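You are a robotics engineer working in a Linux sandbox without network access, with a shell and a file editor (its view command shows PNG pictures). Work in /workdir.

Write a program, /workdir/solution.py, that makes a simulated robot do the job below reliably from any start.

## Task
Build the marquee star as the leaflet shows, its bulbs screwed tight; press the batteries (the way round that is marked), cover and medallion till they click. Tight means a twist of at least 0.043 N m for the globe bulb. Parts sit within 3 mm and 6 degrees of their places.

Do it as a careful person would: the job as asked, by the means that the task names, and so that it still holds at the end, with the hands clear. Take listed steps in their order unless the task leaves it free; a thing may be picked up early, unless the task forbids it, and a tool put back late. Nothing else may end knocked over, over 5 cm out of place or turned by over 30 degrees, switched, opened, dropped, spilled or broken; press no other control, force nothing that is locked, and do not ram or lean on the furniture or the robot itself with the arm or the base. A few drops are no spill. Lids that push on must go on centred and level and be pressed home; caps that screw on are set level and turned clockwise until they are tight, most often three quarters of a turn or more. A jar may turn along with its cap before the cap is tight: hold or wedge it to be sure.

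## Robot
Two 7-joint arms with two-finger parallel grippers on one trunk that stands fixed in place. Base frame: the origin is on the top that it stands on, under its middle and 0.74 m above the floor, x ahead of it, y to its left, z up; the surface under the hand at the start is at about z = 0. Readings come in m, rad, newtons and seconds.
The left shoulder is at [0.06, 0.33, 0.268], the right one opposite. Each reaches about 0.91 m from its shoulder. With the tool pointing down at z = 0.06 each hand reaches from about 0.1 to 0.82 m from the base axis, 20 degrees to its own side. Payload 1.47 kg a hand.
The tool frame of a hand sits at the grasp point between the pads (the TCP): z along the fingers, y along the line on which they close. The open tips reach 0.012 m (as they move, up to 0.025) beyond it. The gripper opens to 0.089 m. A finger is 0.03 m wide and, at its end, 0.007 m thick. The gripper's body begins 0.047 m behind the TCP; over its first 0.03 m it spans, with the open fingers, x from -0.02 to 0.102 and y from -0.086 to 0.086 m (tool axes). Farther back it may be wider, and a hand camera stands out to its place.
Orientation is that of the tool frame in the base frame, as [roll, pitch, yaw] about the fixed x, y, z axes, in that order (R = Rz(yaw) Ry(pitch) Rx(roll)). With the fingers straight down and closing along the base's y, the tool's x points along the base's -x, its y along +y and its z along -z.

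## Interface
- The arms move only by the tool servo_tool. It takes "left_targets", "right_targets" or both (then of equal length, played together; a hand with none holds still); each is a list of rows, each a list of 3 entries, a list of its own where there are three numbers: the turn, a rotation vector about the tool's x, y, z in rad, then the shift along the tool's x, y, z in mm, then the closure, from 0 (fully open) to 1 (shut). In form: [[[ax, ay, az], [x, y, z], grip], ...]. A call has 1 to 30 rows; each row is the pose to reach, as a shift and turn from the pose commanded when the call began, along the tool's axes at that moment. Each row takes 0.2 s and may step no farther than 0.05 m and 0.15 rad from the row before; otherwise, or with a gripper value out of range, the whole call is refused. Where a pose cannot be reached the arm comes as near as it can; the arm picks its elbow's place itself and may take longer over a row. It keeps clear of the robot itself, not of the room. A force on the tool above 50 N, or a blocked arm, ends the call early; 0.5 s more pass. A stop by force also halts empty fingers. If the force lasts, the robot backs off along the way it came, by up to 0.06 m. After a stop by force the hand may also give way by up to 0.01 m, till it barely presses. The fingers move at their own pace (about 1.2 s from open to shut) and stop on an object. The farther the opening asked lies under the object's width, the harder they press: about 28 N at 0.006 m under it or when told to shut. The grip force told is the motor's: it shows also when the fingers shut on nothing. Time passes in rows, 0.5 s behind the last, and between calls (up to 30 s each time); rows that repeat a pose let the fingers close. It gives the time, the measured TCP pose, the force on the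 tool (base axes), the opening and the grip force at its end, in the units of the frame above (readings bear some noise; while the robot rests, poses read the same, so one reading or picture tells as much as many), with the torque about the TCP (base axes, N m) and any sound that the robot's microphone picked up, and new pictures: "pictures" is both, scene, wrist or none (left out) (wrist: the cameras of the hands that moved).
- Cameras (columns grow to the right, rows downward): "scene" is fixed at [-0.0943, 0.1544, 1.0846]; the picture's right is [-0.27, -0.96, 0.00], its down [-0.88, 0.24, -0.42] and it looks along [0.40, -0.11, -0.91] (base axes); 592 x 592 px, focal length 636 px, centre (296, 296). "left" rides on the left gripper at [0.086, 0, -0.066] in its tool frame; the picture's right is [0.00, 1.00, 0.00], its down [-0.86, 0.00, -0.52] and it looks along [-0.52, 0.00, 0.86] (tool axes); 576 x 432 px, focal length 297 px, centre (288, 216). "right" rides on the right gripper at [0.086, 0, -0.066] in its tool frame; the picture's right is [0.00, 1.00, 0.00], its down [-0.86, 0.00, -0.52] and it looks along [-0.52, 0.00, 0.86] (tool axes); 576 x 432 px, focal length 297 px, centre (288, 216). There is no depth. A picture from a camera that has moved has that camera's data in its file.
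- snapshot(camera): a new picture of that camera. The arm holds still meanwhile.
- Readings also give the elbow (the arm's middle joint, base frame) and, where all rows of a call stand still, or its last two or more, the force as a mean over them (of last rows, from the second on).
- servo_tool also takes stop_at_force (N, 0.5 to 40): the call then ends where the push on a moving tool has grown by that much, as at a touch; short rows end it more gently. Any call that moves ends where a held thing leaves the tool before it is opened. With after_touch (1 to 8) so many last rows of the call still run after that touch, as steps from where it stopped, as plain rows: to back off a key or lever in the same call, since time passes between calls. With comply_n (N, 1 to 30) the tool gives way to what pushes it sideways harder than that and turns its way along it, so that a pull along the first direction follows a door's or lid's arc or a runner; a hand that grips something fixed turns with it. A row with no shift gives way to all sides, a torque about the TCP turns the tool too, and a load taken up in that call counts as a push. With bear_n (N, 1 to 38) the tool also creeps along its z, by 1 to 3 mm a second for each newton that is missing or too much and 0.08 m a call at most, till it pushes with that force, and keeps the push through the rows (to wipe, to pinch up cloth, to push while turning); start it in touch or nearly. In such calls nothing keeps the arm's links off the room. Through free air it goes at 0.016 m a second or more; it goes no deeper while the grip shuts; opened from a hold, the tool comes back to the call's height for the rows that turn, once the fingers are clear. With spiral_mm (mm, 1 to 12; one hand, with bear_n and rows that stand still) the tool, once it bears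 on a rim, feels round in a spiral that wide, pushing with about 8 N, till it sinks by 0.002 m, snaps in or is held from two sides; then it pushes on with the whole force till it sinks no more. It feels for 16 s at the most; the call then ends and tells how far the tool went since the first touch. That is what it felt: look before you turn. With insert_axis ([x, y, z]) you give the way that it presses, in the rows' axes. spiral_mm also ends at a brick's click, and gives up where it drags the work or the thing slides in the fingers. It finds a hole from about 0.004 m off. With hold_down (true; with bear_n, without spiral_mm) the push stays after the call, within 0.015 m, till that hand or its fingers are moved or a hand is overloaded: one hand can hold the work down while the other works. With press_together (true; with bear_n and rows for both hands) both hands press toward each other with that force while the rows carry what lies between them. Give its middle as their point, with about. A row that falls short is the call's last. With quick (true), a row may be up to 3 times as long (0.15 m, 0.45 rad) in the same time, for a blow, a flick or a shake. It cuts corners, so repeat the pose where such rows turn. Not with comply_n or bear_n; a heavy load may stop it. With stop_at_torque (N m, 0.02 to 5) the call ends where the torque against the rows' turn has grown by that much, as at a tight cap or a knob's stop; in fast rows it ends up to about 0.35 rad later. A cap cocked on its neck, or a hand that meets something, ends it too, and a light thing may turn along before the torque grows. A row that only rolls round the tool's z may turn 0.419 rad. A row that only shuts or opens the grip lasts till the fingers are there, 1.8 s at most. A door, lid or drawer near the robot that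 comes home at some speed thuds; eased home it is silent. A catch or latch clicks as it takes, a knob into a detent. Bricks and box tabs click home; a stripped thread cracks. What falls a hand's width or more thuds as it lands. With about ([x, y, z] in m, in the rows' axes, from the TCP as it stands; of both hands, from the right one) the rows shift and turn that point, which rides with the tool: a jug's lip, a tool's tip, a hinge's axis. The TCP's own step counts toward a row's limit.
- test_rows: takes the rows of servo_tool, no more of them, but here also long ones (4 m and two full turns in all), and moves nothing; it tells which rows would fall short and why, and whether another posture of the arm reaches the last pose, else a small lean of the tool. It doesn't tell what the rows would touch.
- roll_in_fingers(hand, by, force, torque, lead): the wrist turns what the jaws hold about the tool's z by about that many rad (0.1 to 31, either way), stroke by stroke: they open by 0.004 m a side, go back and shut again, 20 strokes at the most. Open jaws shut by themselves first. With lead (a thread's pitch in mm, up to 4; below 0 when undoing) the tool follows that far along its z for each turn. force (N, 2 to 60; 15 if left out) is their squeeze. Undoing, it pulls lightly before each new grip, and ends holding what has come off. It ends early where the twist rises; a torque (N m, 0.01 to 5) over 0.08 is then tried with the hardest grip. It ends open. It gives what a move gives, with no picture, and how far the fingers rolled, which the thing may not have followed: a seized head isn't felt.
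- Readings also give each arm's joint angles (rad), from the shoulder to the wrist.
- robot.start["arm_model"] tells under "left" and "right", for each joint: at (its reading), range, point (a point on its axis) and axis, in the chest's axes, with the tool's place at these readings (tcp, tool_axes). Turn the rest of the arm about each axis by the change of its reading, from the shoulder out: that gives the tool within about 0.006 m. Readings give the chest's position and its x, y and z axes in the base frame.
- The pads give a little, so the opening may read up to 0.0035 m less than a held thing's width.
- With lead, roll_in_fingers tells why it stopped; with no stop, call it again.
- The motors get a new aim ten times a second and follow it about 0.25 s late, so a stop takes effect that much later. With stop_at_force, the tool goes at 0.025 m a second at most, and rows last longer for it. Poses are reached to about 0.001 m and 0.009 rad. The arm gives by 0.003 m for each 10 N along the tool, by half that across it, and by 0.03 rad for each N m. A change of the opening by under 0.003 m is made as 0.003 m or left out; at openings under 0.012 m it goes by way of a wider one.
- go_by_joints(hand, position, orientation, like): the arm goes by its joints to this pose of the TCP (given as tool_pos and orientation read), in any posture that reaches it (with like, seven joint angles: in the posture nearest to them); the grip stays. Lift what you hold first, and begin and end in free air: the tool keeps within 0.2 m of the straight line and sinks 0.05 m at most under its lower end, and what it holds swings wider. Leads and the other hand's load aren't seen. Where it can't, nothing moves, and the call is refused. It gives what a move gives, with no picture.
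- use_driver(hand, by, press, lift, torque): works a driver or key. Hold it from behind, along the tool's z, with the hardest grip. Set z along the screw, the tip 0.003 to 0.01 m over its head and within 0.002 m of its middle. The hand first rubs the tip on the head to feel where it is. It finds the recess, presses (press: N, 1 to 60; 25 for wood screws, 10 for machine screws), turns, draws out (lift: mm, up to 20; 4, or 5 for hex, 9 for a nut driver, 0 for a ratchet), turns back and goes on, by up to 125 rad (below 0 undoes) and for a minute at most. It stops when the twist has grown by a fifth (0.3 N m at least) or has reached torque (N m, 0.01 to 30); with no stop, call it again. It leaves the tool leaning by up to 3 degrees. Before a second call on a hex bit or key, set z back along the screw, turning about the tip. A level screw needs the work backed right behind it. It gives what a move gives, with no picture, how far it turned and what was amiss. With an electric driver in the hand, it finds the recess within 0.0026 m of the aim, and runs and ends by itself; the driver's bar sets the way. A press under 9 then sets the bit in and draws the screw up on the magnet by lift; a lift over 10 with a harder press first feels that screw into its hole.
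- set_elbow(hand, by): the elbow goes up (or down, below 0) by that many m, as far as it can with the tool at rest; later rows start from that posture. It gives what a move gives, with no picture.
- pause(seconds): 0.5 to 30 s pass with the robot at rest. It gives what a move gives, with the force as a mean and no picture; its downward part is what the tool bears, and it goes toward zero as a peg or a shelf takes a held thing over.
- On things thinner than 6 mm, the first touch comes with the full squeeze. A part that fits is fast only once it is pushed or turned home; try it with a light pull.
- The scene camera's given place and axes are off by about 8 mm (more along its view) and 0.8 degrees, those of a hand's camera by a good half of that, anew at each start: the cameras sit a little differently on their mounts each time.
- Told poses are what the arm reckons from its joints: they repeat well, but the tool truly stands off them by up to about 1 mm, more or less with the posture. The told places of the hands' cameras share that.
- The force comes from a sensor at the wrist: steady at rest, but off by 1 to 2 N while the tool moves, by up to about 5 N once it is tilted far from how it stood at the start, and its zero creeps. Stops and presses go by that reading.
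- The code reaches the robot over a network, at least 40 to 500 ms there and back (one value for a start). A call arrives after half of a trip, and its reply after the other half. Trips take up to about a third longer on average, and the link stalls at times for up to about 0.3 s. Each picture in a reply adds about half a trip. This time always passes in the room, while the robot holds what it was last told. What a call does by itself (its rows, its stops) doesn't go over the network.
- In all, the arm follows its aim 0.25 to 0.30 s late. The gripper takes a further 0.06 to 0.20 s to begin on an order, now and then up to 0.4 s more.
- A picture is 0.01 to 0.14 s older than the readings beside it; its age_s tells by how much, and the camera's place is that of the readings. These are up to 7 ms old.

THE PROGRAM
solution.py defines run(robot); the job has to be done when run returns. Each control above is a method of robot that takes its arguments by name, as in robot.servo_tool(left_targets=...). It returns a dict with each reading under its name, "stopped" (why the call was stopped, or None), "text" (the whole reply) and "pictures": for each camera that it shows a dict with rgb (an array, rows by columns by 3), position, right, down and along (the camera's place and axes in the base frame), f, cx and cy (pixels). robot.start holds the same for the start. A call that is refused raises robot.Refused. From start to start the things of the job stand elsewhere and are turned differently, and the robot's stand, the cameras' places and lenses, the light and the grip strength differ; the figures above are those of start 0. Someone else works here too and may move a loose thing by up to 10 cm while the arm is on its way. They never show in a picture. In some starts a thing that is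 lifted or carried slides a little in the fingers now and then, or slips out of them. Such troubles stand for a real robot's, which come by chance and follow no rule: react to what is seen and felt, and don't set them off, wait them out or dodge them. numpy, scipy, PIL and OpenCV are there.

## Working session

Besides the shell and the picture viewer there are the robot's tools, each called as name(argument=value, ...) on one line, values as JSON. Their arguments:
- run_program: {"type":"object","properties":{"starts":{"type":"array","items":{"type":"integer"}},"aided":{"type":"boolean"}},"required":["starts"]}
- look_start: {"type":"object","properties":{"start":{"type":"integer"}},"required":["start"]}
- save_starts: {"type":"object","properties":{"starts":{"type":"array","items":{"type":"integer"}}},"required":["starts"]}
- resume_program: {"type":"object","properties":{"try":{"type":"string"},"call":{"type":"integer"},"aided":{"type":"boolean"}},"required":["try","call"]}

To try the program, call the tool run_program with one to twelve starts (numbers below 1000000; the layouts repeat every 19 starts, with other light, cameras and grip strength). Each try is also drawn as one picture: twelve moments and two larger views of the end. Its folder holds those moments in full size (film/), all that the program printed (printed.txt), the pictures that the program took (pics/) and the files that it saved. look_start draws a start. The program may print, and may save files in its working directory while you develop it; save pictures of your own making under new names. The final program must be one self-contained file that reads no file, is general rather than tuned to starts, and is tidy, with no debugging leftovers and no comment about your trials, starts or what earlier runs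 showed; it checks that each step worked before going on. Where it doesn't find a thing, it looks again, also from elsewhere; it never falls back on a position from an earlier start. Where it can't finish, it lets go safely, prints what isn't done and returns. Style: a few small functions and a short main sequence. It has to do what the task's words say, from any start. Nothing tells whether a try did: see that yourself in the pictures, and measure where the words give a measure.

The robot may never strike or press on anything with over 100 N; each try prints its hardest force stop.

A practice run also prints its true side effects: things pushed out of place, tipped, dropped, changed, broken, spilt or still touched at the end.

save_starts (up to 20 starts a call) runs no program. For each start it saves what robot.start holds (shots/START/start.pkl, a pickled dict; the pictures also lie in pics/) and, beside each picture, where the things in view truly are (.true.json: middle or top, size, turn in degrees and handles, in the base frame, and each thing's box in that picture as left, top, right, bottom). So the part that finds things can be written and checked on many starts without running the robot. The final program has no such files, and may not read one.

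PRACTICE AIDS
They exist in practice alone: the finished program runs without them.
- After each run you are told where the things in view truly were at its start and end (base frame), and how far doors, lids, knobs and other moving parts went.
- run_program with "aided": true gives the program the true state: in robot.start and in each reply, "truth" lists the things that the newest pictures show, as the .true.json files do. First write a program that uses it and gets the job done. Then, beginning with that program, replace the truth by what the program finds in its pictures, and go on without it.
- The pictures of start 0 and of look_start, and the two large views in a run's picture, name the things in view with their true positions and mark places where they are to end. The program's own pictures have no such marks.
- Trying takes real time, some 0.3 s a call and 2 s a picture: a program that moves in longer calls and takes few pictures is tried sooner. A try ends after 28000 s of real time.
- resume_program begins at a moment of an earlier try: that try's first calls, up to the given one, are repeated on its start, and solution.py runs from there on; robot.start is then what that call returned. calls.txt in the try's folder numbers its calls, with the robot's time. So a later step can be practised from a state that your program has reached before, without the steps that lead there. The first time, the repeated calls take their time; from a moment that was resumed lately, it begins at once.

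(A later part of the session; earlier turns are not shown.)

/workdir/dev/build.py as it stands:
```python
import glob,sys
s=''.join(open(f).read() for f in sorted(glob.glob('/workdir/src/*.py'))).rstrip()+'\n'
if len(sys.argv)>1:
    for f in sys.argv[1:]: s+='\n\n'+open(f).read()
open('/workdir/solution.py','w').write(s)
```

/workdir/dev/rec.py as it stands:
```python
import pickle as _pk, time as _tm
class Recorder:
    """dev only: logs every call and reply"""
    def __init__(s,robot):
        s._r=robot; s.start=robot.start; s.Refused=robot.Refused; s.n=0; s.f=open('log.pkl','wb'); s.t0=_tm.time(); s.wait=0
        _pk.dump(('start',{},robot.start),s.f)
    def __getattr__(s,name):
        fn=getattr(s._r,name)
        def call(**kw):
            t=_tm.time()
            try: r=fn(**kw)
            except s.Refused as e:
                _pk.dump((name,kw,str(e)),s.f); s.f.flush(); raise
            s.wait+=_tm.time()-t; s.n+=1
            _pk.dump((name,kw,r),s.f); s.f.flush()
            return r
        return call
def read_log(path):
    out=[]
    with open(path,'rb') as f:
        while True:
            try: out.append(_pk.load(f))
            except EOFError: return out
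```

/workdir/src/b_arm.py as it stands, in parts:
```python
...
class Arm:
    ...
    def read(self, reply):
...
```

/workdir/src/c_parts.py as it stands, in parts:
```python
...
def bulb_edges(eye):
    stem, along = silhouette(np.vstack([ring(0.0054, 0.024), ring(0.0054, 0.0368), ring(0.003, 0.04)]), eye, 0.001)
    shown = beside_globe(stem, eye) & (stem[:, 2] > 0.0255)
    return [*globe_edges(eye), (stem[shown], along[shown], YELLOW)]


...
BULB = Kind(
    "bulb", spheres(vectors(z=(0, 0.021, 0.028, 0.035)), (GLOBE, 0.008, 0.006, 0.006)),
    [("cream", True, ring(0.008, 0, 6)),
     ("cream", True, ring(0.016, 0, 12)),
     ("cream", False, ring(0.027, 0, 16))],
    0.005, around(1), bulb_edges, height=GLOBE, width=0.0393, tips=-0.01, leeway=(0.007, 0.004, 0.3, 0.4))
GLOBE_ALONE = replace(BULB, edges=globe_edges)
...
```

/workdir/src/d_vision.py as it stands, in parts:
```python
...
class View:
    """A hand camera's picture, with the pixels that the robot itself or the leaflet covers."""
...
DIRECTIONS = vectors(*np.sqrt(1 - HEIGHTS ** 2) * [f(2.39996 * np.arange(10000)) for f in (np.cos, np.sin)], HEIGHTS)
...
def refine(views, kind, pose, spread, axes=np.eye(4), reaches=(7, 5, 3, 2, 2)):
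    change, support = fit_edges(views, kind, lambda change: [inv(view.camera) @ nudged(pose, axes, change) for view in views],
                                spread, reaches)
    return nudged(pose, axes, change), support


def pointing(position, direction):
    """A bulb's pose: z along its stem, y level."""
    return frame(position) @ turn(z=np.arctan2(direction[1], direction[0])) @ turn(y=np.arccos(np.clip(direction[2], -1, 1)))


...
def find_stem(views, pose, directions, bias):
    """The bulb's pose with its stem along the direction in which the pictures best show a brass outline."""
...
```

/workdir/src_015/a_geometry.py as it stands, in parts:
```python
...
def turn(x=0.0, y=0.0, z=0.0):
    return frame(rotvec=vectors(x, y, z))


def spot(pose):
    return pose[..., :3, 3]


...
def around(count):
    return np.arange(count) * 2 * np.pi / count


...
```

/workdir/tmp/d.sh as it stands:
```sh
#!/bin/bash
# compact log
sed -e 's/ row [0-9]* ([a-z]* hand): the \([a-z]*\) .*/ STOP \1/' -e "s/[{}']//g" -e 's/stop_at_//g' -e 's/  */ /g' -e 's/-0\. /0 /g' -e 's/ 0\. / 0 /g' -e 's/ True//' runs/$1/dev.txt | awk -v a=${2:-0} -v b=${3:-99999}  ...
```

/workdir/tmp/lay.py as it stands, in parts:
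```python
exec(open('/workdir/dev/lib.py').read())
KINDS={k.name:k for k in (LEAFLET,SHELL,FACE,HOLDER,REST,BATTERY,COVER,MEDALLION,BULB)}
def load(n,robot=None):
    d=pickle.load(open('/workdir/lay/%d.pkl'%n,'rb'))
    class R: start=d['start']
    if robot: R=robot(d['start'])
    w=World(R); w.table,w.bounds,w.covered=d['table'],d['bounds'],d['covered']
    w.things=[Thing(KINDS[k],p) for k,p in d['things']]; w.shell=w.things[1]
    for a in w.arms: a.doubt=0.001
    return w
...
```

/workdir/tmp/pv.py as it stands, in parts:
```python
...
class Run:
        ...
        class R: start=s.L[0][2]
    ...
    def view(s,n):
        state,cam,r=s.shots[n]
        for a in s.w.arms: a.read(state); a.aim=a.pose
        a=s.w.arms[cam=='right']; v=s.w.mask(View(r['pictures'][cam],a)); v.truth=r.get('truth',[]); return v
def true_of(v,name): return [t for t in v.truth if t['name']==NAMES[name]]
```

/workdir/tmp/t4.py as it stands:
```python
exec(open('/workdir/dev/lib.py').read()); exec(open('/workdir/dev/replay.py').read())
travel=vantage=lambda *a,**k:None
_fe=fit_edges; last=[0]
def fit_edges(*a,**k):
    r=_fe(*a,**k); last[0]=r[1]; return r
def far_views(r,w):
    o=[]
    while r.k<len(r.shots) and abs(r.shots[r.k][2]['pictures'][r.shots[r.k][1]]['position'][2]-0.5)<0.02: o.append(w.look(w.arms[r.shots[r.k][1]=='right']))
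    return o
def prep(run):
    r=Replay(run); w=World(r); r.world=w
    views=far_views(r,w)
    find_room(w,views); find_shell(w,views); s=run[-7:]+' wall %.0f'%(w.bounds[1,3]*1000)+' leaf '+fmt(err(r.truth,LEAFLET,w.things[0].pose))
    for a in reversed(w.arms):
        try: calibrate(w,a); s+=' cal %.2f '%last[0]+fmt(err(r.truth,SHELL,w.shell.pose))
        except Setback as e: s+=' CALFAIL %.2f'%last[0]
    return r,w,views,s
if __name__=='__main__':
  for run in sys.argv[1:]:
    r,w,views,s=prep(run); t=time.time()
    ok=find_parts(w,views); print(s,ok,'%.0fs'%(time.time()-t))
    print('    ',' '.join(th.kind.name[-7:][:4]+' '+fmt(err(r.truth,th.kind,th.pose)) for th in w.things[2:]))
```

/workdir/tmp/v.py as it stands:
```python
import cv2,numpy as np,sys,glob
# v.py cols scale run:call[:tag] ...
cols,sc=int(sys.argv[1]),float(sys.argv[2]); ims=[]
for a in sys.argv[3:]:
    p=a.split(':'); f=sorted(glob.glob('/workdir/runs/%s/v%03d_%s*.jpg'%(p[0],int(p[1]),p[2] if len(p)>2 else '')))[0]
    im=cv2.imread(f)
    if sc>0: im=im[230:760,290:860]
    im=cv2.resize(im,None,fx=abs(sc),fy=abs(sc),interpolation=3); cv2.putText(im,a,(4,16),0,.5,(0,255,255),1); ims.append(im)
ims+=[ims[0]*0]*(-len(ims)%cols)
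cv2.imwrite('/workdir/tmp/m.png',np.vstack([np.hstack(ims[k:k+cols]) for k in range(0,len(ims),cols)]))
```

```bash
cd /workdir && cat > tmp/sc.py <<'EOF'
# screw history: run first last
import sys,numpy as np
from scipy.spatial.transform import Rotation as Ro
exec(open('/workdir/dev/rec.py').read())
L=read_log('/workdir/runs/%s/log.pkl'%sys.argv[1]); n=0; a,b=int(sys.argv[2]),int(sys.argv[3]); st=L[0][2]; tot=0; out=[]
for name,kw,r in L[1:]:
    if isinstance(r,str): continue
    n+=1
    if 'left_tool_pos' not in r: continue
    if a<=n<=b and name=='servo_tool':
        h='left' if 'left_targets' in kw else 'right'
        if kw.get('bear_n')==3:
            d=(Ro.from_euler('xyz',st[h+'_orientation']).inv()*Ro.from_euler('xyz',r[h+'_orientation'])).as_rotvec()[2]; tot+=d
            out.append('%d:%.1f z%.1f T%.2f%s'%(n,tot,r[h+'_tool_pos'][2]*1000,r[h+'_wrist_torque'][2],'S' if r['stopped'] else ''))
            if '-f' in sys.argv: out[-1]+=' F%s,%s,%s'%tuple(r[h+'_wrist_force'])
        elif kw[h+'_targets'][-1][2]==1 and st[h+'_gripper_width']>0.045: out.append('[w%.1f T%.2f]'%(r[h+'_gripper_width']*1000,r[h+'_wrist_torque'][2]))
    st=r
print(' '.join(out))
EOF
python tmp/sc.py 016_start19 884 926; bash tmp/d.sh 016_start19 876 886; echo; python tmp/sc.py 016_start16 434 471;  bash tmp/d.sh 016_start16 426 434; echo; python tmp/sc.py 016_start16 870 923; echo; python tmp/sc.py 016_start33 770 845; bash tmp/d.sh 016_start33 780 800 | grep -v bear;  python tmp/sc.py 016_start33 898 912
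```

```text
885:0.6 z82.5 T-0.02 [w39.6 T-0.02] 890:3.1 z81.7 T-0.02 [w39.6 T-0.03] 895:5.7 z78.3 T-0.01 896:6.2 z78.1 T-0.02 [w39.6 T-0.02] 901:8.8 z73.7 T-0.01 [w39.2 T-0.03] 907:11.5 z72.4 T-0.02 908:11.8 z72.2 T-0.01 [w39.2 T-0.02] 913:14.4 z67.5 T-0.01 [w38.0 T-0.02] 918:14.6 z66.3 T-0.04S 919:14.8 z66.2 T-0.01 920:14.9 z66.2 T-0.02 921:15.0 z66.1 T0.02 922:15.1 z66.1 T0.03 923:15.1 z66.1 T0.03 924:15.2 z66.1 T0.08
879 1596 hold bulb sup 0.94 change [ 0.1 0.5 -0.1 -1.4 2.5 0 ] err 0/-1/0/1
879 1596 see shell sup 0.86 [332.1 171. 0 0. 0 -3.9] moved 1.0 err 1/-0/-1
882 1601 hold bulb sup 0.92 change [-0.6 0.2 0.3 0.5 1.9 -0.1] err 1/-0/0/1
882 1601 see shell sup 0.72 [332.1 171.2 0 0. 0 -3.9] moved 0.2 err 1/0/-1
884 1606 r force: 3 z 82.7 w 39.6 F -0.3 0.3 -1.0 Tz -0.03 q7 2.23 STOP force
884 1606 lower: over seat -0.7 off [ 0.1 -0.6 -0.7 -0.1 0 0.1] aim-pose [-0.5 0.3 0 0.1 0.2 0 ]

435:1.5 z79.0 T0.01 [w39.6 T0.01] 440:4.2 z78.0 T0.01 [w39.6 T0.02] 445:6.8 z76.6 T0.02 446:7.1 z76.5 T0.00 [w39.6 T0.02] 451:9.8 z75.7 T0.02 [w39.6 T0.00] 456:12.4 z72.9 T0.01 457:12.7 z72.8 T0.01 [w39.6 T0.00] 462:15.4 z69.4 T0.02 [w39.2 T0.01] 467:16.9 z68.1 T0.03 468:17.1 z68.1 T0.03 469:17.2 z68.0 T0.06 470:17.2 z68.0 T0.19
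429 712 hold bulb sup 0.92 change [ -1.1 0.5 -1.5 -11.1 -0.2 0.1] err 0/-1/-104/0
429 712 see shell sup 0.94 [319.6 263.1 0 0. 0 -94.1] moved 1.9 err 1/0/-0
432 718 hold bulb sup 0.75 change [-0.7 0 -0.4 -0.7 -0.1 0 ] err 1/-1/0/-0
432 718 see shell sup 0.70 [320.1 263. 0 0. 0 -94.1] moved 0.6 err 1/0/-0
434 726 r force: 3 z 80.2 w 38.3 F -0.8 0.1 -0.1 Tz -0.01 q7 1.20 STOP force
434 726 lower: over seat -0.5 off [-0.5 0 -0.5 -0.1 0.2 0.1] aim-pose [ 0.3 -0.3 0 0.1 0.2 -0.1]

880:1.3 z81.7 T0.01 [w39.2 T0.01] 885:3.9 z80.7 T0.02 [w39.2 T0.00] 890:6.6 z76.9 T0.02 891:6.9 z76.6 T0.02 [w39.2 T0.02] 896:9.4 z73.4 T0.01 897:9.7 z73.3 T0.02 [w39.6 T0.02] 902:12.3 z71.4 T0.02 [w39.6 T0.00] 907:14.8 z67.9 T-0.01S 908:14.9 z67.8 T0.02 909:15.1 z67.8 T0.02 [w39.2 T0.00] 914:15.2 z68.0 T0.02 915:15.3 z68.0 T0.03 916:15.5 z68.3 T0.08 917:15.5 z68.0 T0.03 918:15.7 z67.9 T0.03 919:15.8 z67.9 T0.03 920:15.9 z67.8 T0.04 921:16.1 z68.0 T0.10 922:16.1 z68.0 T0.14

[w39.6 T0.01] [w39.6 T0.00] 793:2.7 z85.3 T0.01 794:2.9 z85.1 T0.02 [w39.6 T0.00] 799:5.6 z84.2 T0.02 [w39.6 T0.00] 804:8.3 z84.0 T0.00 805:8.7 z83.8 T0.02 [w39.6 T0.00] 810:11.2 z83.0 T0.01 [w39.6 T0.01] 815:13.9 z82.2 T0.02 816:14.3 z82.0 T0.01 [w38.3 T0.01] 821:16.8 z81.4 T0.02 [w39.6 T0.00] 826:17.0 z81.6 T0.01 827:17.1 z81.5 T0.00 828:17.2 z81.4 T0.01 829:17.4 z81.4 T0.01 830:17.5 z81.3 T0.01 831:17.7 z81.3 T0.01 832:17.8 z81.2 T0.02 833:17.9 z81.1 T0.00 834:18.1 z81.1 T0.00 835:18.2 z81.1 T0.01 836:18.4 z81.1 T0.02 837:18.5 z81.0 T0.04 838:18.5 z81.0 T0.05 839:18.6 z81.0 T0.05 840:18.6 z80.9 T0.02 841:18.8 z80.9 T0.06 842:18.8 z80.8 T0.08 843:18.8 z80.8 T0.06 844:18.9 z80.8 T0.35
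783 1572 hold bulb sup 0.86 change [ 0.2 -0.4 -0.4 0.5 1. 0 ] err 1/-1/0/1
783 1572 see shell sup 0.80 [346.1 205.6 0 0. 0 -1.1] moved 1.9 err 1/0/1
786 1577 hold bulb sup 0.85 change [ 0.1 0.2 1. -0.8 0.9 0 ] err 0/-1/0/0
786 1577 see shell sup 0.77 [346. 205.5 0 0. 0 -1.1] moved 0.1 err 1/-0/1
788 1582 r force: 3 z 86.4 w 39.6 F -0.1 0.5 0.1 Tz 0.0 q7 2.56 STOP force
788 1582 lower: over seat 2.2 off [-0.4 -0.3 2.2 0.2 -0.1 0 ] aim-pose [-0.4 -0.4 -0.3 0.2 0.1 -0.1]
[w38.3 T-0.08] 911:0.1 z75.4 T0.34
```

```bash
cd /workdir && bash tmp/d.sh 016_start18 715 780 | grep -v REFUSED | cut -c1-130 | head -40; echo; bash tmp/d.sh 016_start23 272 290 | cut -c1-140
```

```text
719 1074 see bulb sup 0.98 [ 168.2 125.1 18.3 -180. 69. 95.5] moved 2.0 err 2/-1/-159/2
719 1074 choose bulb [168.2 125.1 18.3] (right, tilt 29) 1.3s
725 1081 see bulb sup 0.98 [ 168.2 125.5 18.2 -180. 68.7 95.3] moved 0.4 err 2/-1/-159/2
726 1083 gripped w 38.1
733 1093 hold bulb sup 0.87 change [-2.4 0.4 0.7 0.5 0.4 -0.3] err 4/0/0/-1
733 1093 see holder sup 1.00 [ 383.9 -158.6 0 0. 0 88.8] moved 2.9 err 3/-1/179
736 1099 hold bulb sup 0.82 change [-0.1 0 -0.7 -0.4 -0.2 0.2] err 4/0/0/-1
736 1099 see holder sup 0.39 [ 383.5 -159.1 0 0. 0 89.1] moved 0.7 err 3/-1/179
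738 1106 r force: 3 z 56.4 w 38.1 F -0.4 0.2 0.3 Tz 0.03 q7 -0.22 STOP force
738 1106 lower: over seat 0.5 off [ 0.7 0.3 0.5 -0.1 0 0.1] aim-pose [0.2 0 0.3 0.1 0.2 0.1]
740 1109 choose bulb [ 353.2 -224.9 46.5] (right, tilt 0) 0.3s
745 1114 see bulb sup 1.00 [ 351.6 -223.4 45. 180. 1.2 116. ] moved 92.6 err 1/-1/0/1
745 1114 choose bulb [ 351.6 -223.4 45. ] (right, tilt 1) 0.3s
751 1120 see bulb sup 0.79 [ 352. -223.6 45.1 180. 0.4 107.5] moved 4.5 err 1/-1/0/0
752 1122 gripped w 39.7
758 1132 hold bulb sup 0.68 change [ 1.5 -0.4 0 -1.6 13. -0.2] err 3/-0/0/12
758 1132 see shell sup 0.74 [360.9 125.2 0 0. 0 -4.9] moved 1.1 err 1/0/-1
762 1135 hold bulb sup 0.82 change [ -0.4 0.3 -0.1 1.3 -11.7 0.2] err 1/-1/34/-1
762 1135 see shell sup 0.78 [360.7 125.7 0 0. 0 -4.9] moved 0.5 err 1/0/-1
766 1138 hold bulb sup 0.63 change [ 0.1 0.1 0 -4.1 14.8 0 ] err 3/0/0/14
766 1138 see shell sup 0.76 [360.8 125.4 0 0. 0 -4.9] moved 0.3 err 1/-0/-1
770 1147 hold bulb sup 0.90 change [ -1.3 -0.5 0.9 3.9 -14.2 0 ] err 2/-1/26/-1
770 1147 see shell sup 0.97 [361.7 125.6 0 0. 0 -4.9] moved 0.9 err 2/0/-1
774 1155 hold bulb sup 0.66 change [ 1.7 0.2 -0.8 -2.9 16.3 -0.3] err 4/0/0/14
774 1155 see shell sup 0.77 [361. 125.3 0 0. 0 -4.9] moved 0.7 err 1/-0/-1
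778 1163 hold bulb sup 0.84 change [ -1. -0.2 1.1 2.5 -16.5 0.4] err 3/-1/33/-1
778 1163 see shell sup 0.97 [361.5 125.5 0 0. 0 -4.9] moved 0.5 err 1/0/-1
778 1163 SETBACK in fit_bulb : cant line the bulb up
778 1163 == clear_hands
779 1165 == put_away
779 1165 == stand_bulb

280 498 see bulb sup 0.99 [ 497.6 -261.6 18.9 180. 68.2 70.6] moved 0.7 err 1/-1/158/1
280 498 choose bulb [ 497.6 -261.6 18.9] (right, tilt 16) 6.7s
285 512 see bulb sup 0.96 [ 498. -261.8 18.9 180. 70.9 69.9] moved 1.5 err 2/-0/157/4
286 514 gripped w 39.2
288 517 SETBACK in stand_bulb : the right arm cant get there
288 517 == clear_hands
289 521 == put_away
289 521 == stand_bulb
289 521 SETBACK in stand_bulb : the right arm cant get there
```

```bash
cd /workdir && python tmp/v.py 3 1 016_start18:758:held 016_start18:762:held 016_start18:766:held
```

```text
(no output)
```

View /workdir/tmp/m.png

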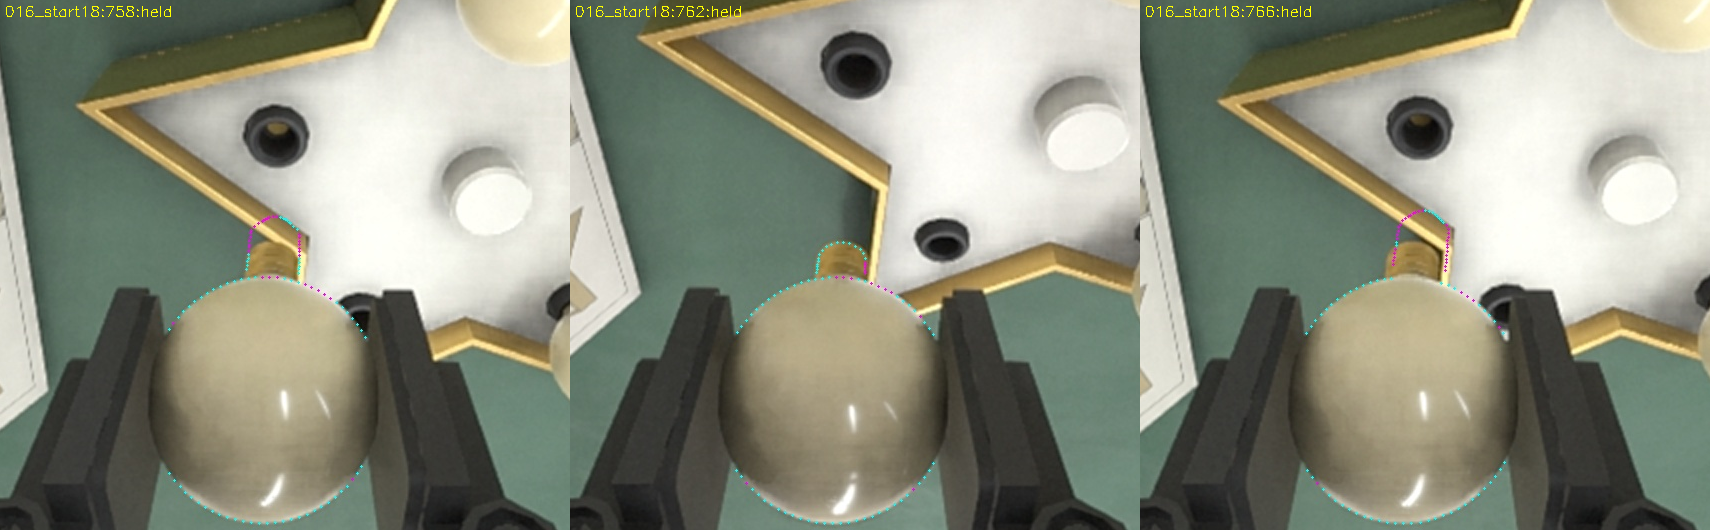

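```bash
cd /workdir && export OMP_NUM_THREADS=1 OPENBLAS_NUM_THREADS=1 && python dev/build.py && cat > tmp/hb0.py <<'EOF'
# collect held-bulb views
exec(open('/workdir/tmp/pv.py').read())
import glob,re
out=[]
for d in sorted(glob.glob('runs/016_*')):
    run=d[5:]; R=Run(run); grip=0
    for l in open(d+'/dev.txt'):
        if 'gripped' in l: grip+=1
        if 'hold bulb' in l:
            c=int(l.split()[0]); v=R.view(c); a=v.arm
            ts=true_of(v,'bulb')
            if not ts: continue
            t=min(ts,key=lambda t:norm(t['centre']-spot(a.pose)))
            out.append(dict(run=run,c=c,grip=grip,t=t,pic=R.shots[c][2]['pictures'][a.name],pose=a.pose,width=a.width,mount=a.mount,line=l))
pickle.dump(out,open('tmp/hb.pkl','wb')); print(len(out)); print(out[0]['t'],out[3]['t'])
E=np.array([[float(x) for x in o['line'].split('err')[1].split('/')] for o in out]); print((abs(E[:,3])>5).sum(), [(o['run'][-2:],o['c'],e[3]) for o,e in zip(out,E) if abs(e[3])>4])
EOF
python tmp/hb0.py
```

```text
258
{'name': 'globe bulb', 'centre': [0.329, -0.092, 0.109], 'size': [0.04, 0.04, 0.06], 'yaw': -14.0, 'tilt': 2, 'foot_top_z': [0.078, 0.139]} {'name': 'globe bulb', 'centre': [0.313, 0.191, 0.08], 'size': [0.04, 0.04, 0.06], 'yaw': -176.0, 'tilt': 1, 'foot_top_z': [0.05, 0.11]}
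7 [('18', 758, np.float64(12.0)), ('18', 766, np.float64(14.0)), ('18', 774, np.float64(14.0)), ('19', 589, np.float64(9.0)), ('20', 284, np.float64(17.0)), ('23', 729, np.float64(10.0)), ('30', 616, np.float64(13.0)), ('32', 621, np.float64(5.0))]
```

```bash
cd /workdir && export OMP_NUM_THREADS=1 OPENBLAS_NUM_THREADS=1 && cat > tmp/hb1.py <<'EOF'
exec(open('/workdir/dev/lib.py').read())
from types import SimpleNamespace as NS
D=pickle.load(open('tmp/hb.pkl','rb'))
def mk(o):
    a=NS(pose=o['pose'],width=o['width'],mount=o['mount'],doubt=0.001); return View(o['pic'],a)
import os
if not os.path.exists('tmp/hb_ref.pkl'):
    refs=[]
    for o in D:
        v=mk(o); t=o['t']; best=None
        tl=np.radians(t['tilt'])
        for az in (around(12) if t['tilt']>3 else [0]):
            d=np.array([np.sin(tl)*np.cos(az),np.sin(tl)*np.sin(az),-np.cos(tl)])
            p=refine([v],GLOBE_ALONE,pointing(t['centre']-0.0105*d,d),(.002,.002,.002,0,0,0),reaches=(12,8,5,3,2))[0]
            p,s=refine([v],BULB,p,(.0005,.0005,.0005,.03,.03,0),p,(6,4,3,2)); s-=30*norm(spot(p)+0.0105*p[:3,2]-t['centre'])
            if best is None or s>best[0]: best=(s,p)
        refs.append(best[1])
    pickle.dump(refs,open('tmp/hb_ref.pkl','wb'))
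refs=pickle.load(open('tmp/hb_ref.pkl','rb'))
def test(f,errs=(2,12)):
    for e in errs:
        rng=np.random.default_rng(1); res=[]; t0=time.process_time()
        for o,ref in zip(D,refs):
            a=rng.uniform(0,6.28); prior=ref@turn(*np.radians(e)*np.array([np.cos(a),np.sin(a)]))
            p=f(mk(o),prior); res.append(np.degrees(np.arccos(np.clip(p[:3,2]@ref[:3,2],-1,1))))
        res=np.array(res); print(e,'median %.1f p90 %.1f'%(np.median(res),np.percentile(res,90)),'>4:',(res>4).sum(),[(o['run'][-2:],o['c'],round(r)) for o,r in zip(D,res) if r>4],'%.0fs'%(time.process_time()-t0),flush=True)
def old(view,pose):
    near = DIRECTIONS[DIRECTIONS @ pose[:3, 2] > 0.6]
    return find_stem([view], pose, near, -0.25 * norm(near - pose[:3, 2], axis=1))
def stem_edges(eye): return bulb_edges(eye)[1:]
STEM=replace(BULB,edges=stem_edges)
def new(view,pose):
    found=old(view,pose)
    fits=[refine([view],STEM,p,(0,0,0,.05,.05,0),p,(6,4,3,2)) for p in (pose,found)]
    return found if fits[1][1]>fits[0][1]+0.05 else refine([view], BULB, pose, (0.0005, 0.0005, 0.0005, 0.05, 0.05, 0), pose, (6, 4, 3, 2))[0]
if __name__=='__main__':
    test(globals()[sys.argv[1]])
EOF
python tmp/hb1.py old;  python tmp/hb1.py new
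```

```text
2 median 0.3 p90 2.4 >4: 9 [('18', 758, 11), ('18', 766, 16), ('18', 774, 17), ('19', 589, 8), ('20', 284, 17), ('23', 729, 12), ('30', 285, 10), ('32', 246, 11), ('32', 752, 6)] 25s
12 median 0.3 p90 9.8 >4: 32 [('16', 636, 18), ('18', 758, 12), ('18', 766, 16), ('18', 774, 18), ('19', 390, 17), ('19', 550, 10), ('19', 553, 12), ('19', 589, 8), ('19', 597, 16), ('20', 284, 17), ('20', 665, 11), ('21', 224, 12), ('21', 227, 11), ('21', 361, 17), ('21', 462, 11), ('23', 729, 12), ('23', 733, 11), ('30', 285, 10), ('30', 510, 15), ('30', 513, 11), ('30', 616, 16), ('30', 623, 11), ('30', 794, 15), ('31', 670, 16), ('32', 246, 11), ('32', 624, 10), ('32', 717, 9), ('32', 720, 12), ('32', 752, 7), ('33', 783, 12), ('33', 934, 6), ('33', 937, 12)] 24s
2 median 0.2 p90 1.4 >4: 1 [('19', 589, 8)] 50s
12 median 0.4 p90 10.4 >4: 34 [('16', 636, 18), ('18', 758, 12), ('18', 766, 16), ('18', 774, 18), ('19', 274, 10), ('19', 390, 11), ('19', 550, 10), ('19', 553, 11), ('19', 589, 8), ('19', 597, 16), ('20', 284, 17), ('20', 665, 12), ('21', 224, 12), ('21', 227, 12), ('21', 361, 17), ('21', 462, 11), ('23', 729, 12), ('23', 733, 12), ('23', 751, 20), ('30', 285, 10), ('30', 510, 15), ('30', 513, 11), ('30', 616, 16), ('30', 623, 11), ('30', 794, 12), ('31', 670, 16), ('32', 246, 11), ('32', 624, 10), ('32', 717, 9), ('32', 720, 12), ('32', 752, 7), ('33', 783, 10), ('33', 934, 6), ('33', 937, 12)] 38s
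```

```bash
cd /workdir && wc -l src/*.py && cat src/a_geometry.py src/b_arm.py
```

```text
  137 src/a_geometry.py
  213 src/b_arm.py
  208 src/c_parts.py
  225 src/d_vision.py
  187 src/e_plan.py
  253 src/f_world.py
  223 src/g_handling.py
  192 src/h_job.py
 1638 total
"""Builds the marquee star: batteries, cover, face, five bulbs, medallion.

Lengths are in metres and angles in radians. A pose is a 4 x 4 matrix; most functions take stacks of them.
"""
from contextlib import suppress
from dataclasses import dataclass, field, replace
from itertools import islice

import cv2
import numpy as np
from numpy.linalg import inv, norm
from scipy import ndimage
from scipy.spatial import ConvexHull, KDTree
from scipy.spatial.distance import cdist
from scipy.spatial.transform import Rotation


class Setback(Exception):
    """A step did not work out; it may be tried again."""


# ---------------------------------------------------------------- geometry

def vectors(x=0.0, y=0.0, z=0.0):
    return np.stack(np.broadcast_arrays(x, y, z), -1).astype(float)


def frame(position=(0, 0, 0), rotvec=(0, 0, 0)):
    position, rotvec = np.broadcast_arrays(np.asarray(position, float), np.asarray(rotvec, float))
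    pose = np.zeros(position.shape[:-1] + (4, 4))
    pose[..., :3, :3] = Rotation.from_rotvec(np.array(rotvec).reshape(-1, 3)).as_matrix().reshape(pose[..., :3, :3].shape)
    pose[..., :3, 3] = position
    pose[..., 3, 3] = 1
    return pose


def shift(x=0.0, y=0.0, z=0.0):
    return frame(vectors(x, y, z))


def turn(x=0.0, y=0.0, z=0.0):
    return frame(rotvec=vectors(x, y, z))


def spot(pose):
    return pose[..., :3, 3]


def rotvec(pose):
    return Rotation.from_matrix(pose[..., :3, :3]).as_rotvec()


def heading(pose):
    return np.arctan2(pose[..., 1, 0], pose[..., 0, 0])


def slant(pose):
    """How far the pose's z is from pointing straight down."""
    return np.arccos(np.clip(-pose[..., 2, 2], -1, 1))


def apply(pose, points):
    return points @ np.swapaxes(pose[..., :3, :3], -1, -2) + pose[..., None, :3, 3]


def combine(*stacks):
    """Every product of one pose from each stack."""
    poses = np.eye(4)[None]
    for stack in stacks:
        poses = (poses[:, None] @ np.reshape(stack, (-1, 4, 4))).reshape(-1, 4, 4)
    return poses


def between(start, goal, count):
    """Poses at even steps on the straight way to the goal."""
    step, parts = inv(start) @ goal, np.arange(1, count + 1)[:, None] / count
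    return start @ frame(parts * spot(step), parts * rotvec(step))


def apart(pose, others, lever=0.03):
    """The distance between poses, with a turn counted at the end of a lever."""
    step = inv(pose) @ others
    return np.hypot(norm(spot(step), axis=-1), lever * norm(rotvec(step), axis=-1))


def unit(vector):
    return vector / np.maximum(norm(vector, axis=-1, keepdims=True), 1e-12)


def aimed(pose, direction):
    """The pose, turned the shortest way until its z has that direction."""
    local = direction @ pose[:3, :3]
    return pose @ frame(rotvec=unit(np.cross((0, 0, 1), local)) * np.arccos(np.clip(local[2], -1, 1)))


def level(pose, height):
    return shift(*spot(pose)[:2], height) @ turn(z=heading(pose))


def around(count):
    return np.arange(count) * 2 * np.pi / count


def ring(radius, z, count=24):
    return vectors(radius * np.cos(around(count)), radius * np.sin(around(count)), z)


def star(outer, inner, z):
    return ring(np.array([outer, inner] * 5), z, 10)


def rectangle(half_x, half_y, z):
    return vectors(half_x * np.array([1, -1, -1, 1]), half_y * np.array([1, 1, -1, -1]), z)


def grid(x, y, z):
    return vectors(*np.meshgrid(x, y, z)).reshape(-1, 3)


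def sheet(half_x, half_y, z, step=0.006):
    return grid(*(np.linspace(-half, half, int(2 * half / step) + 2) for half in (half_x, half_y)), z)


def sides(corners, step):
    """Points along a closed polygon, and its direction at each."""
    points, directions = [], []
    for start, end in zip(corners, np.roll(corners, -1, 0)):
        count = max(1, round(norm(end - start) / step))
        points.append(start + np.outer((np.arange(count) + 0.5) / count, end - start))
        directions.append(np.tile(unit(end - start), (count, 1)))
    return np.vstack(points), np.vstack(directions)


def spheres(points, radius=0.0):
    return np.c_[points, np.broadcast_to(radius, len(points))]


# ---------------------------------------------------------------- the robot

FULL_OPENING = 0.0887
DOWN = turn(y=np.pi)
CAMERA = frame((0.086, 0, -0.066), (0, -0.541, 0))
PARKED = np.array([0.45, 0.0, 0, 0.8, 0, 1.2, 0])
IN_FRONT = np.array([0.3, -0.2, 0, 2.0, 0, 1.35, 0])
LINK_RADII = np.array([.06, .06, .06, .06, .065, .065, .065, .07, .065, .06, .06, .06, .055, .05, .06, .06])
UPPER_ARM = 6     # so many of these belong to the shoulder and the upper arm
POST = np.vstack([spheres(np.vstack([ring(0.035, 0.02, 12), ring(0.02, 0.065, 8)]) - (0.01, 0, 0), 0.025),
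                  spheres(sheet(0.097, 0.02, 0.098, 0.01) - (0.028, 0, 0), 0.009),
                  spheres(np.linspace((-0.015, 0, 0.12), (-0.17, 0, 0.85), 26), 0.035)])


def fingertip(opening):
    """How far the fingertips reach beyond the TCP; the fingers swing on a parallelogram."""
    return np.sqrt(0.055 ** 2 - (opening / 2 - 0.0089) ** 2) - 0.0297


def hand_boxes(opening):
    """The hand as boxes (lowest corner, highest corner) on its +y side; it is symmetric."""
    tip, pad = fingertip(opening), opening / 2
    return np.array([[(-.016, pad, tip - .02), (.016, pad + .008, tip)],
                     [(-.016, pad, tip - .036), (.016, pad + .014, tip - .02)],
                     [(-.018, pad, tip - .049), (.018, pad + .025, tip - .036)],
                     [(-.02, pad, tip - .1), (.02, pad + .04, tip - .049)],
                     [(-.03, -.055, -.077), (.04, .055, -.047)],
                     [(-.045, -.06, -.15), (.045, .06, -.077)],
                     [(0, -.025, -.105), (.105, .025, -.047)]])


def corners(boxes):
    both = np.concatenate([boxes, boxes * (1, -1, 1)])
    return np.array([grid(*box.T) for box in both])


class Chain:
    """Kinematics of one arm."""

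    def __init__(self, model, chest):
        self.zero = np.array(model["at"])
        self.limits = np.array(model["range"])
        self.points = apply(chest, np.array(model["point"]))
        self.axes = unit(np.array(model["axis"])) @ chest[:3, :3].T
        self.crosses = np.cross(np.eye(3), self.axes[:, None])
        self.tool = chest @ frame(model["tcp"], Rotation.from_matrix(np.array(model["tool_axes"]).T).as_rotvec())
        self.shoulder, self.roll_sense = self.points[0], np.sign(self.axes[6] @ self.tool[:3, 2])

    def forward(self, joints):
        """Tool poses, and a point on and the axis of each joint."""
        angles, poses = (joints - self.zero)[..., None, None], np.tile(np.eye(4), (len(joints), 7, 1, 1))
        bends = np.sin(angles) * self.crosses + (1 - np.cos(angles)) * (self.crosses @ self.crosses)
        poses[..., :3, :3] += bends
        poses[..., :3, 3:] = -bends @ self.points[..., None]
        for index in range(1, 7):
            poses[:, index] = poses[:, index - 1] @ poses[:, index]
        points, axes = ((poses[..., :3, :3] @ rays[..., None])[..., 0] for rays in (self.points, self.axes))
        return poses[:, 6] @ self.tool, points + spot(poses), axes

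    def solve(self, poses, seeds):
        """Joint angles near the seeds, and whether they reach the poses."""
        joints, low, high = seeds.copy(), self.limits[:, 0] + 0.06, self.limits[:, 1] - 0.06
        low[3], high[3] = 0.55, 3.07
        for damping in np.geomspace(3e-3, 1e-5, 22):
            tool, points, axes = self.forward(joints)
            error = np.c_[spot(poses) - spot(tool), 0.3 * (poses[:, :3, 2] - tool[:, :3, 2])]
            if abs(error).max(initial=0) < 1e-5:
                break
            jacobian = np.concatenate([np.cross(axes, spot(tool)[:, None] - points),
                                       0.3 * np.cross(axes, tool[:, None, :3, 2])], -1)
            square = jacobian.transpose(0, 2, 1) @ jacobian + damping * np.eye(6)
            step = (jacobian @ np.linalg.solve(square, error[..., None]))[..., 0]
            joints = np.clip(joints + step / np.maximum(1, abs(step).max(1, keepdims=True) / 0.5), low, high)
        roll = heading(inv(tool) @ poses) * self.roll_sense
        joints[:, 6] = (joints[:, 6] + roll + np.pi) % (2 * np.pi) - np.pi
        return joints, (norm(error, axis=1) < 1e-3) & (abs(joints[:, 6]) < high[6])

    def seeds(self, poses, swivel, flip):
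        """First guesses, with the elbow swung aside and the wrist flipped by those angles."""
        wrist = spot(poses @ shift(z=-0.25)) - self.shoulder
        joints = np.tile([swivel, -0.3, -swivel, 2.1, flip, 0.9 * np.cos(flip), 0], (len(poses), 1))
        joints[:, 0] += self.axes[0, 2] * np.arctan2(wrist[:, 1], wrist[:, 0])
        return joints

    def strain(self, joints):
        """A cost for postures that are near a joint's end, stretched out or low at the elbow."""
        room = np.minimum(joints - self.limits[:, 0], self.limits[:, 1] - joints)
        room[:, 3] = np.minimum(room[:, 3], joints[:, 3] - 0.55)
        drop = 0.3 - (self.forward(joints)[1][:, 3, 2] - self.shoulder[2])
        return (np.maximum(0, 1 - room / 0.4) ** 2).sum(1) + 0.1 * joints[:, 2] ** 2 + 0.06 * joints[:, 4] ** 2 + drop

    def links(self, joints):
        """Centres of the spheres (LINK_RADII) that hold the shoulder's bulge, the links and the elbow's sides."""
        tool, points, axes = self.forward(joints)
        knots = np.stack([points[:, 0], points[:, 3], points[:, 5], points[:, 6], spot(tool @ shift(z=-0.19))], 1)
        place = np.array([0, .25, .5, .75, 1, 1.2, 1.4, 1.6, 1.8, 2, 3, 4])
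        line = np.maximum(0, 1 - abs(place[:, None] - np.arange(5))) @ knots
        bulge = line[:, :2] + 0.055 * self.axes[0, 2] * axes[:, 1:2]
        return np.concatenate([bulge, line, points[:, 3:4] + np.array([[-0.075], [0.075]]) * axes[:, 3:4]], 1)


class Arm:
    """One arm: its commands and its latest readings."""

    def __init__(self, robot, name):
        self.robot, self.name = robot, name
        chest = frame(robot.start["chest position"],
                      Rotation.from_matrix(np.array(robot.start["chest axes"]).T).as_rotvec())
        self.chain = Chain(robot.start["arm_model"][name], chest)
        column = np.linspace(self.chain.shoulder * (1, 1, 0), self.chain.shoulder, 9)
        self.pedestal = np.vstack([spheres(column, 0.055), spheres(ring(0.06, 0, 16) + column[0], 0.012)])
        self.mount, self.doubt = np.eye(4), 0.008
        self.load, self.gripped, self.hold = None, None, None
        self.barred, self.clicked = [], False
        self.read(robot.start)
        self.aim, self.opening = self.pose, self.width

    def read(self, reply):
        self.reply = reply
        self.pose = frame(reply[self.name + "_tool_pos"],
                          Rotation.from_euler("xyz", reply[self.name + "_orientation"]).as_rotvec())
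        self.joints = np.array(reply[self.name + "_joint angles"])
        self.width = reply[self.name + "_gripper_width"]
        self.force, self.twist = np.array(reply[self.name + "_wrist_force"]), reply[self.name + "_wrist_torque"][2]
        self.clicked |= "snap" in str(reply.get("heard"))

    def body(self, joints):
        hand = apply(self.chain.forward(joints[None])[0][0], vectors(z=(-0.13, -0.08, -0.03)))
        return np.vstack([self.pedestal, spheres(self.chain.links(joints[None])[0], LINK_RADII), spheres(hand, 0.1)])

    def rows(self, poses):
        closure = float(np.clip(1 - self.opening / FULL_OPENING, 0, 1))
        return {self.name + "_targets": [[list(rotvec(step)), list(spot(step) * 1000), closure]
                                         for step in inv(self.aim) @ poses]}

    def can_follow(self, poses):
        return "fall short" not in self.robot.test_rows(**self.rows(poses))["text"]

    def is_at(self, poses):
        return apart(self.aim, poses, 0.06) < 0.012

    def shuns(self, poses):
        """Whether the poses are like one that the arm could not get to."""
        return np.any([apart(barred, poses, 0.1) < 0.03 for barred in self.barred], 0)

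    def play(self, poses, **options):
        """Plays one row for each pose; returns why the rows were stopped, if they were."""
        self.read(self.robot.servo_tool(**self.rows(poses), **options))
        way = np.vstack([between(start, goal, 10) for start, goal in zip([self.aim, *poses], poses)])
        if "bear_n" in options:
            way = way @ shift(z=spot(inv(way[-1]) @ self.pose)[2])
        self.aim = way[apart(self.pose, way, 0.1).argmin()] if self.reply["stopped"] else way[-1]
        if apart(self.aim, self.pose, 0.15) > 0.005:
            self.aim = self.pose
        return self.reply["stopped"]

    def move(self, goal, pace=0.025, **options):
        step = inv(self.aim) @ goal
        count = max(norm(spot(step)) / pace, norm(rotvec(step)) / 0.12)
        return self.play(between(self.aim, goal, int(np.clip(np.ceil(count), 1, 30))), **options)

    def reach(self, goal, **options):
        for _ in range(2):
            if self.move(goal, **options):
                break
            if apart(goal, self.pose) < 0.004:
                return
            self.aim = self.pose
        raise Setback(f"the {self.name} hand did not get there: {self.reply['stopped']}")

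    def rise(self, height):
        """Goes straight up out of a touch, after which the commanded pose is known only roughly."""
        stopped = self.move(shift(z=height) @ self.aim)
        self.aim = self.pose
        if stopped:
            raise Setback(f"the {self.name} hand is caught: {stopped}")

    def set_opening(self, opening):
        if opening != self.opening:
            self.opening = opening
            self.play(self.aim[None])

    def swing(self, joints):
        """Goes to the posture by the joints; returns whether the robot found a way."""
        goal = self.chain.forward(joints[None])[0][0]
        try:
            self.read(self.robot.go_by_joints(hand=self.name, position=list(spot(goal)), like=list(joints),
                                              orientation=list(Rotation.from_matrix(goal[:3, :3]).as_euler("xyz"))))
        except self.robot.Refused:
            return False
        self.aim = self.pose if self.reply["stopped"] else goal
        if self.reply["stopped"]:
            raise Setback(f"the {self.name} arm was stopped: {self.reply['stopped']}")
        return True

    def trace(self, joints):
        """Takes the tool in rows along the way to the posture; returns whether that could be done."""
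        way = self.chain.forward(np.linspace(self.joints, joints, 91)[1:])[0]
        if not self.can_follow(way[2::3]):
            return False
        if any(self.play(rows, stop_at_force=8) for rows in np.split(way, 3)):
            raise Setback(f"the {self.name} arm was stopped: {self.reply['stopped']}")
        return True

    def holds(self):
        """Whether the thing that was picked up is still between the fingers."""
        return self.load is not None and self.width > 0.004

    def check_load(self):
        if not self.holds():
            raise Setback(f"the {self.load.kind.name} has left the fingers")
```

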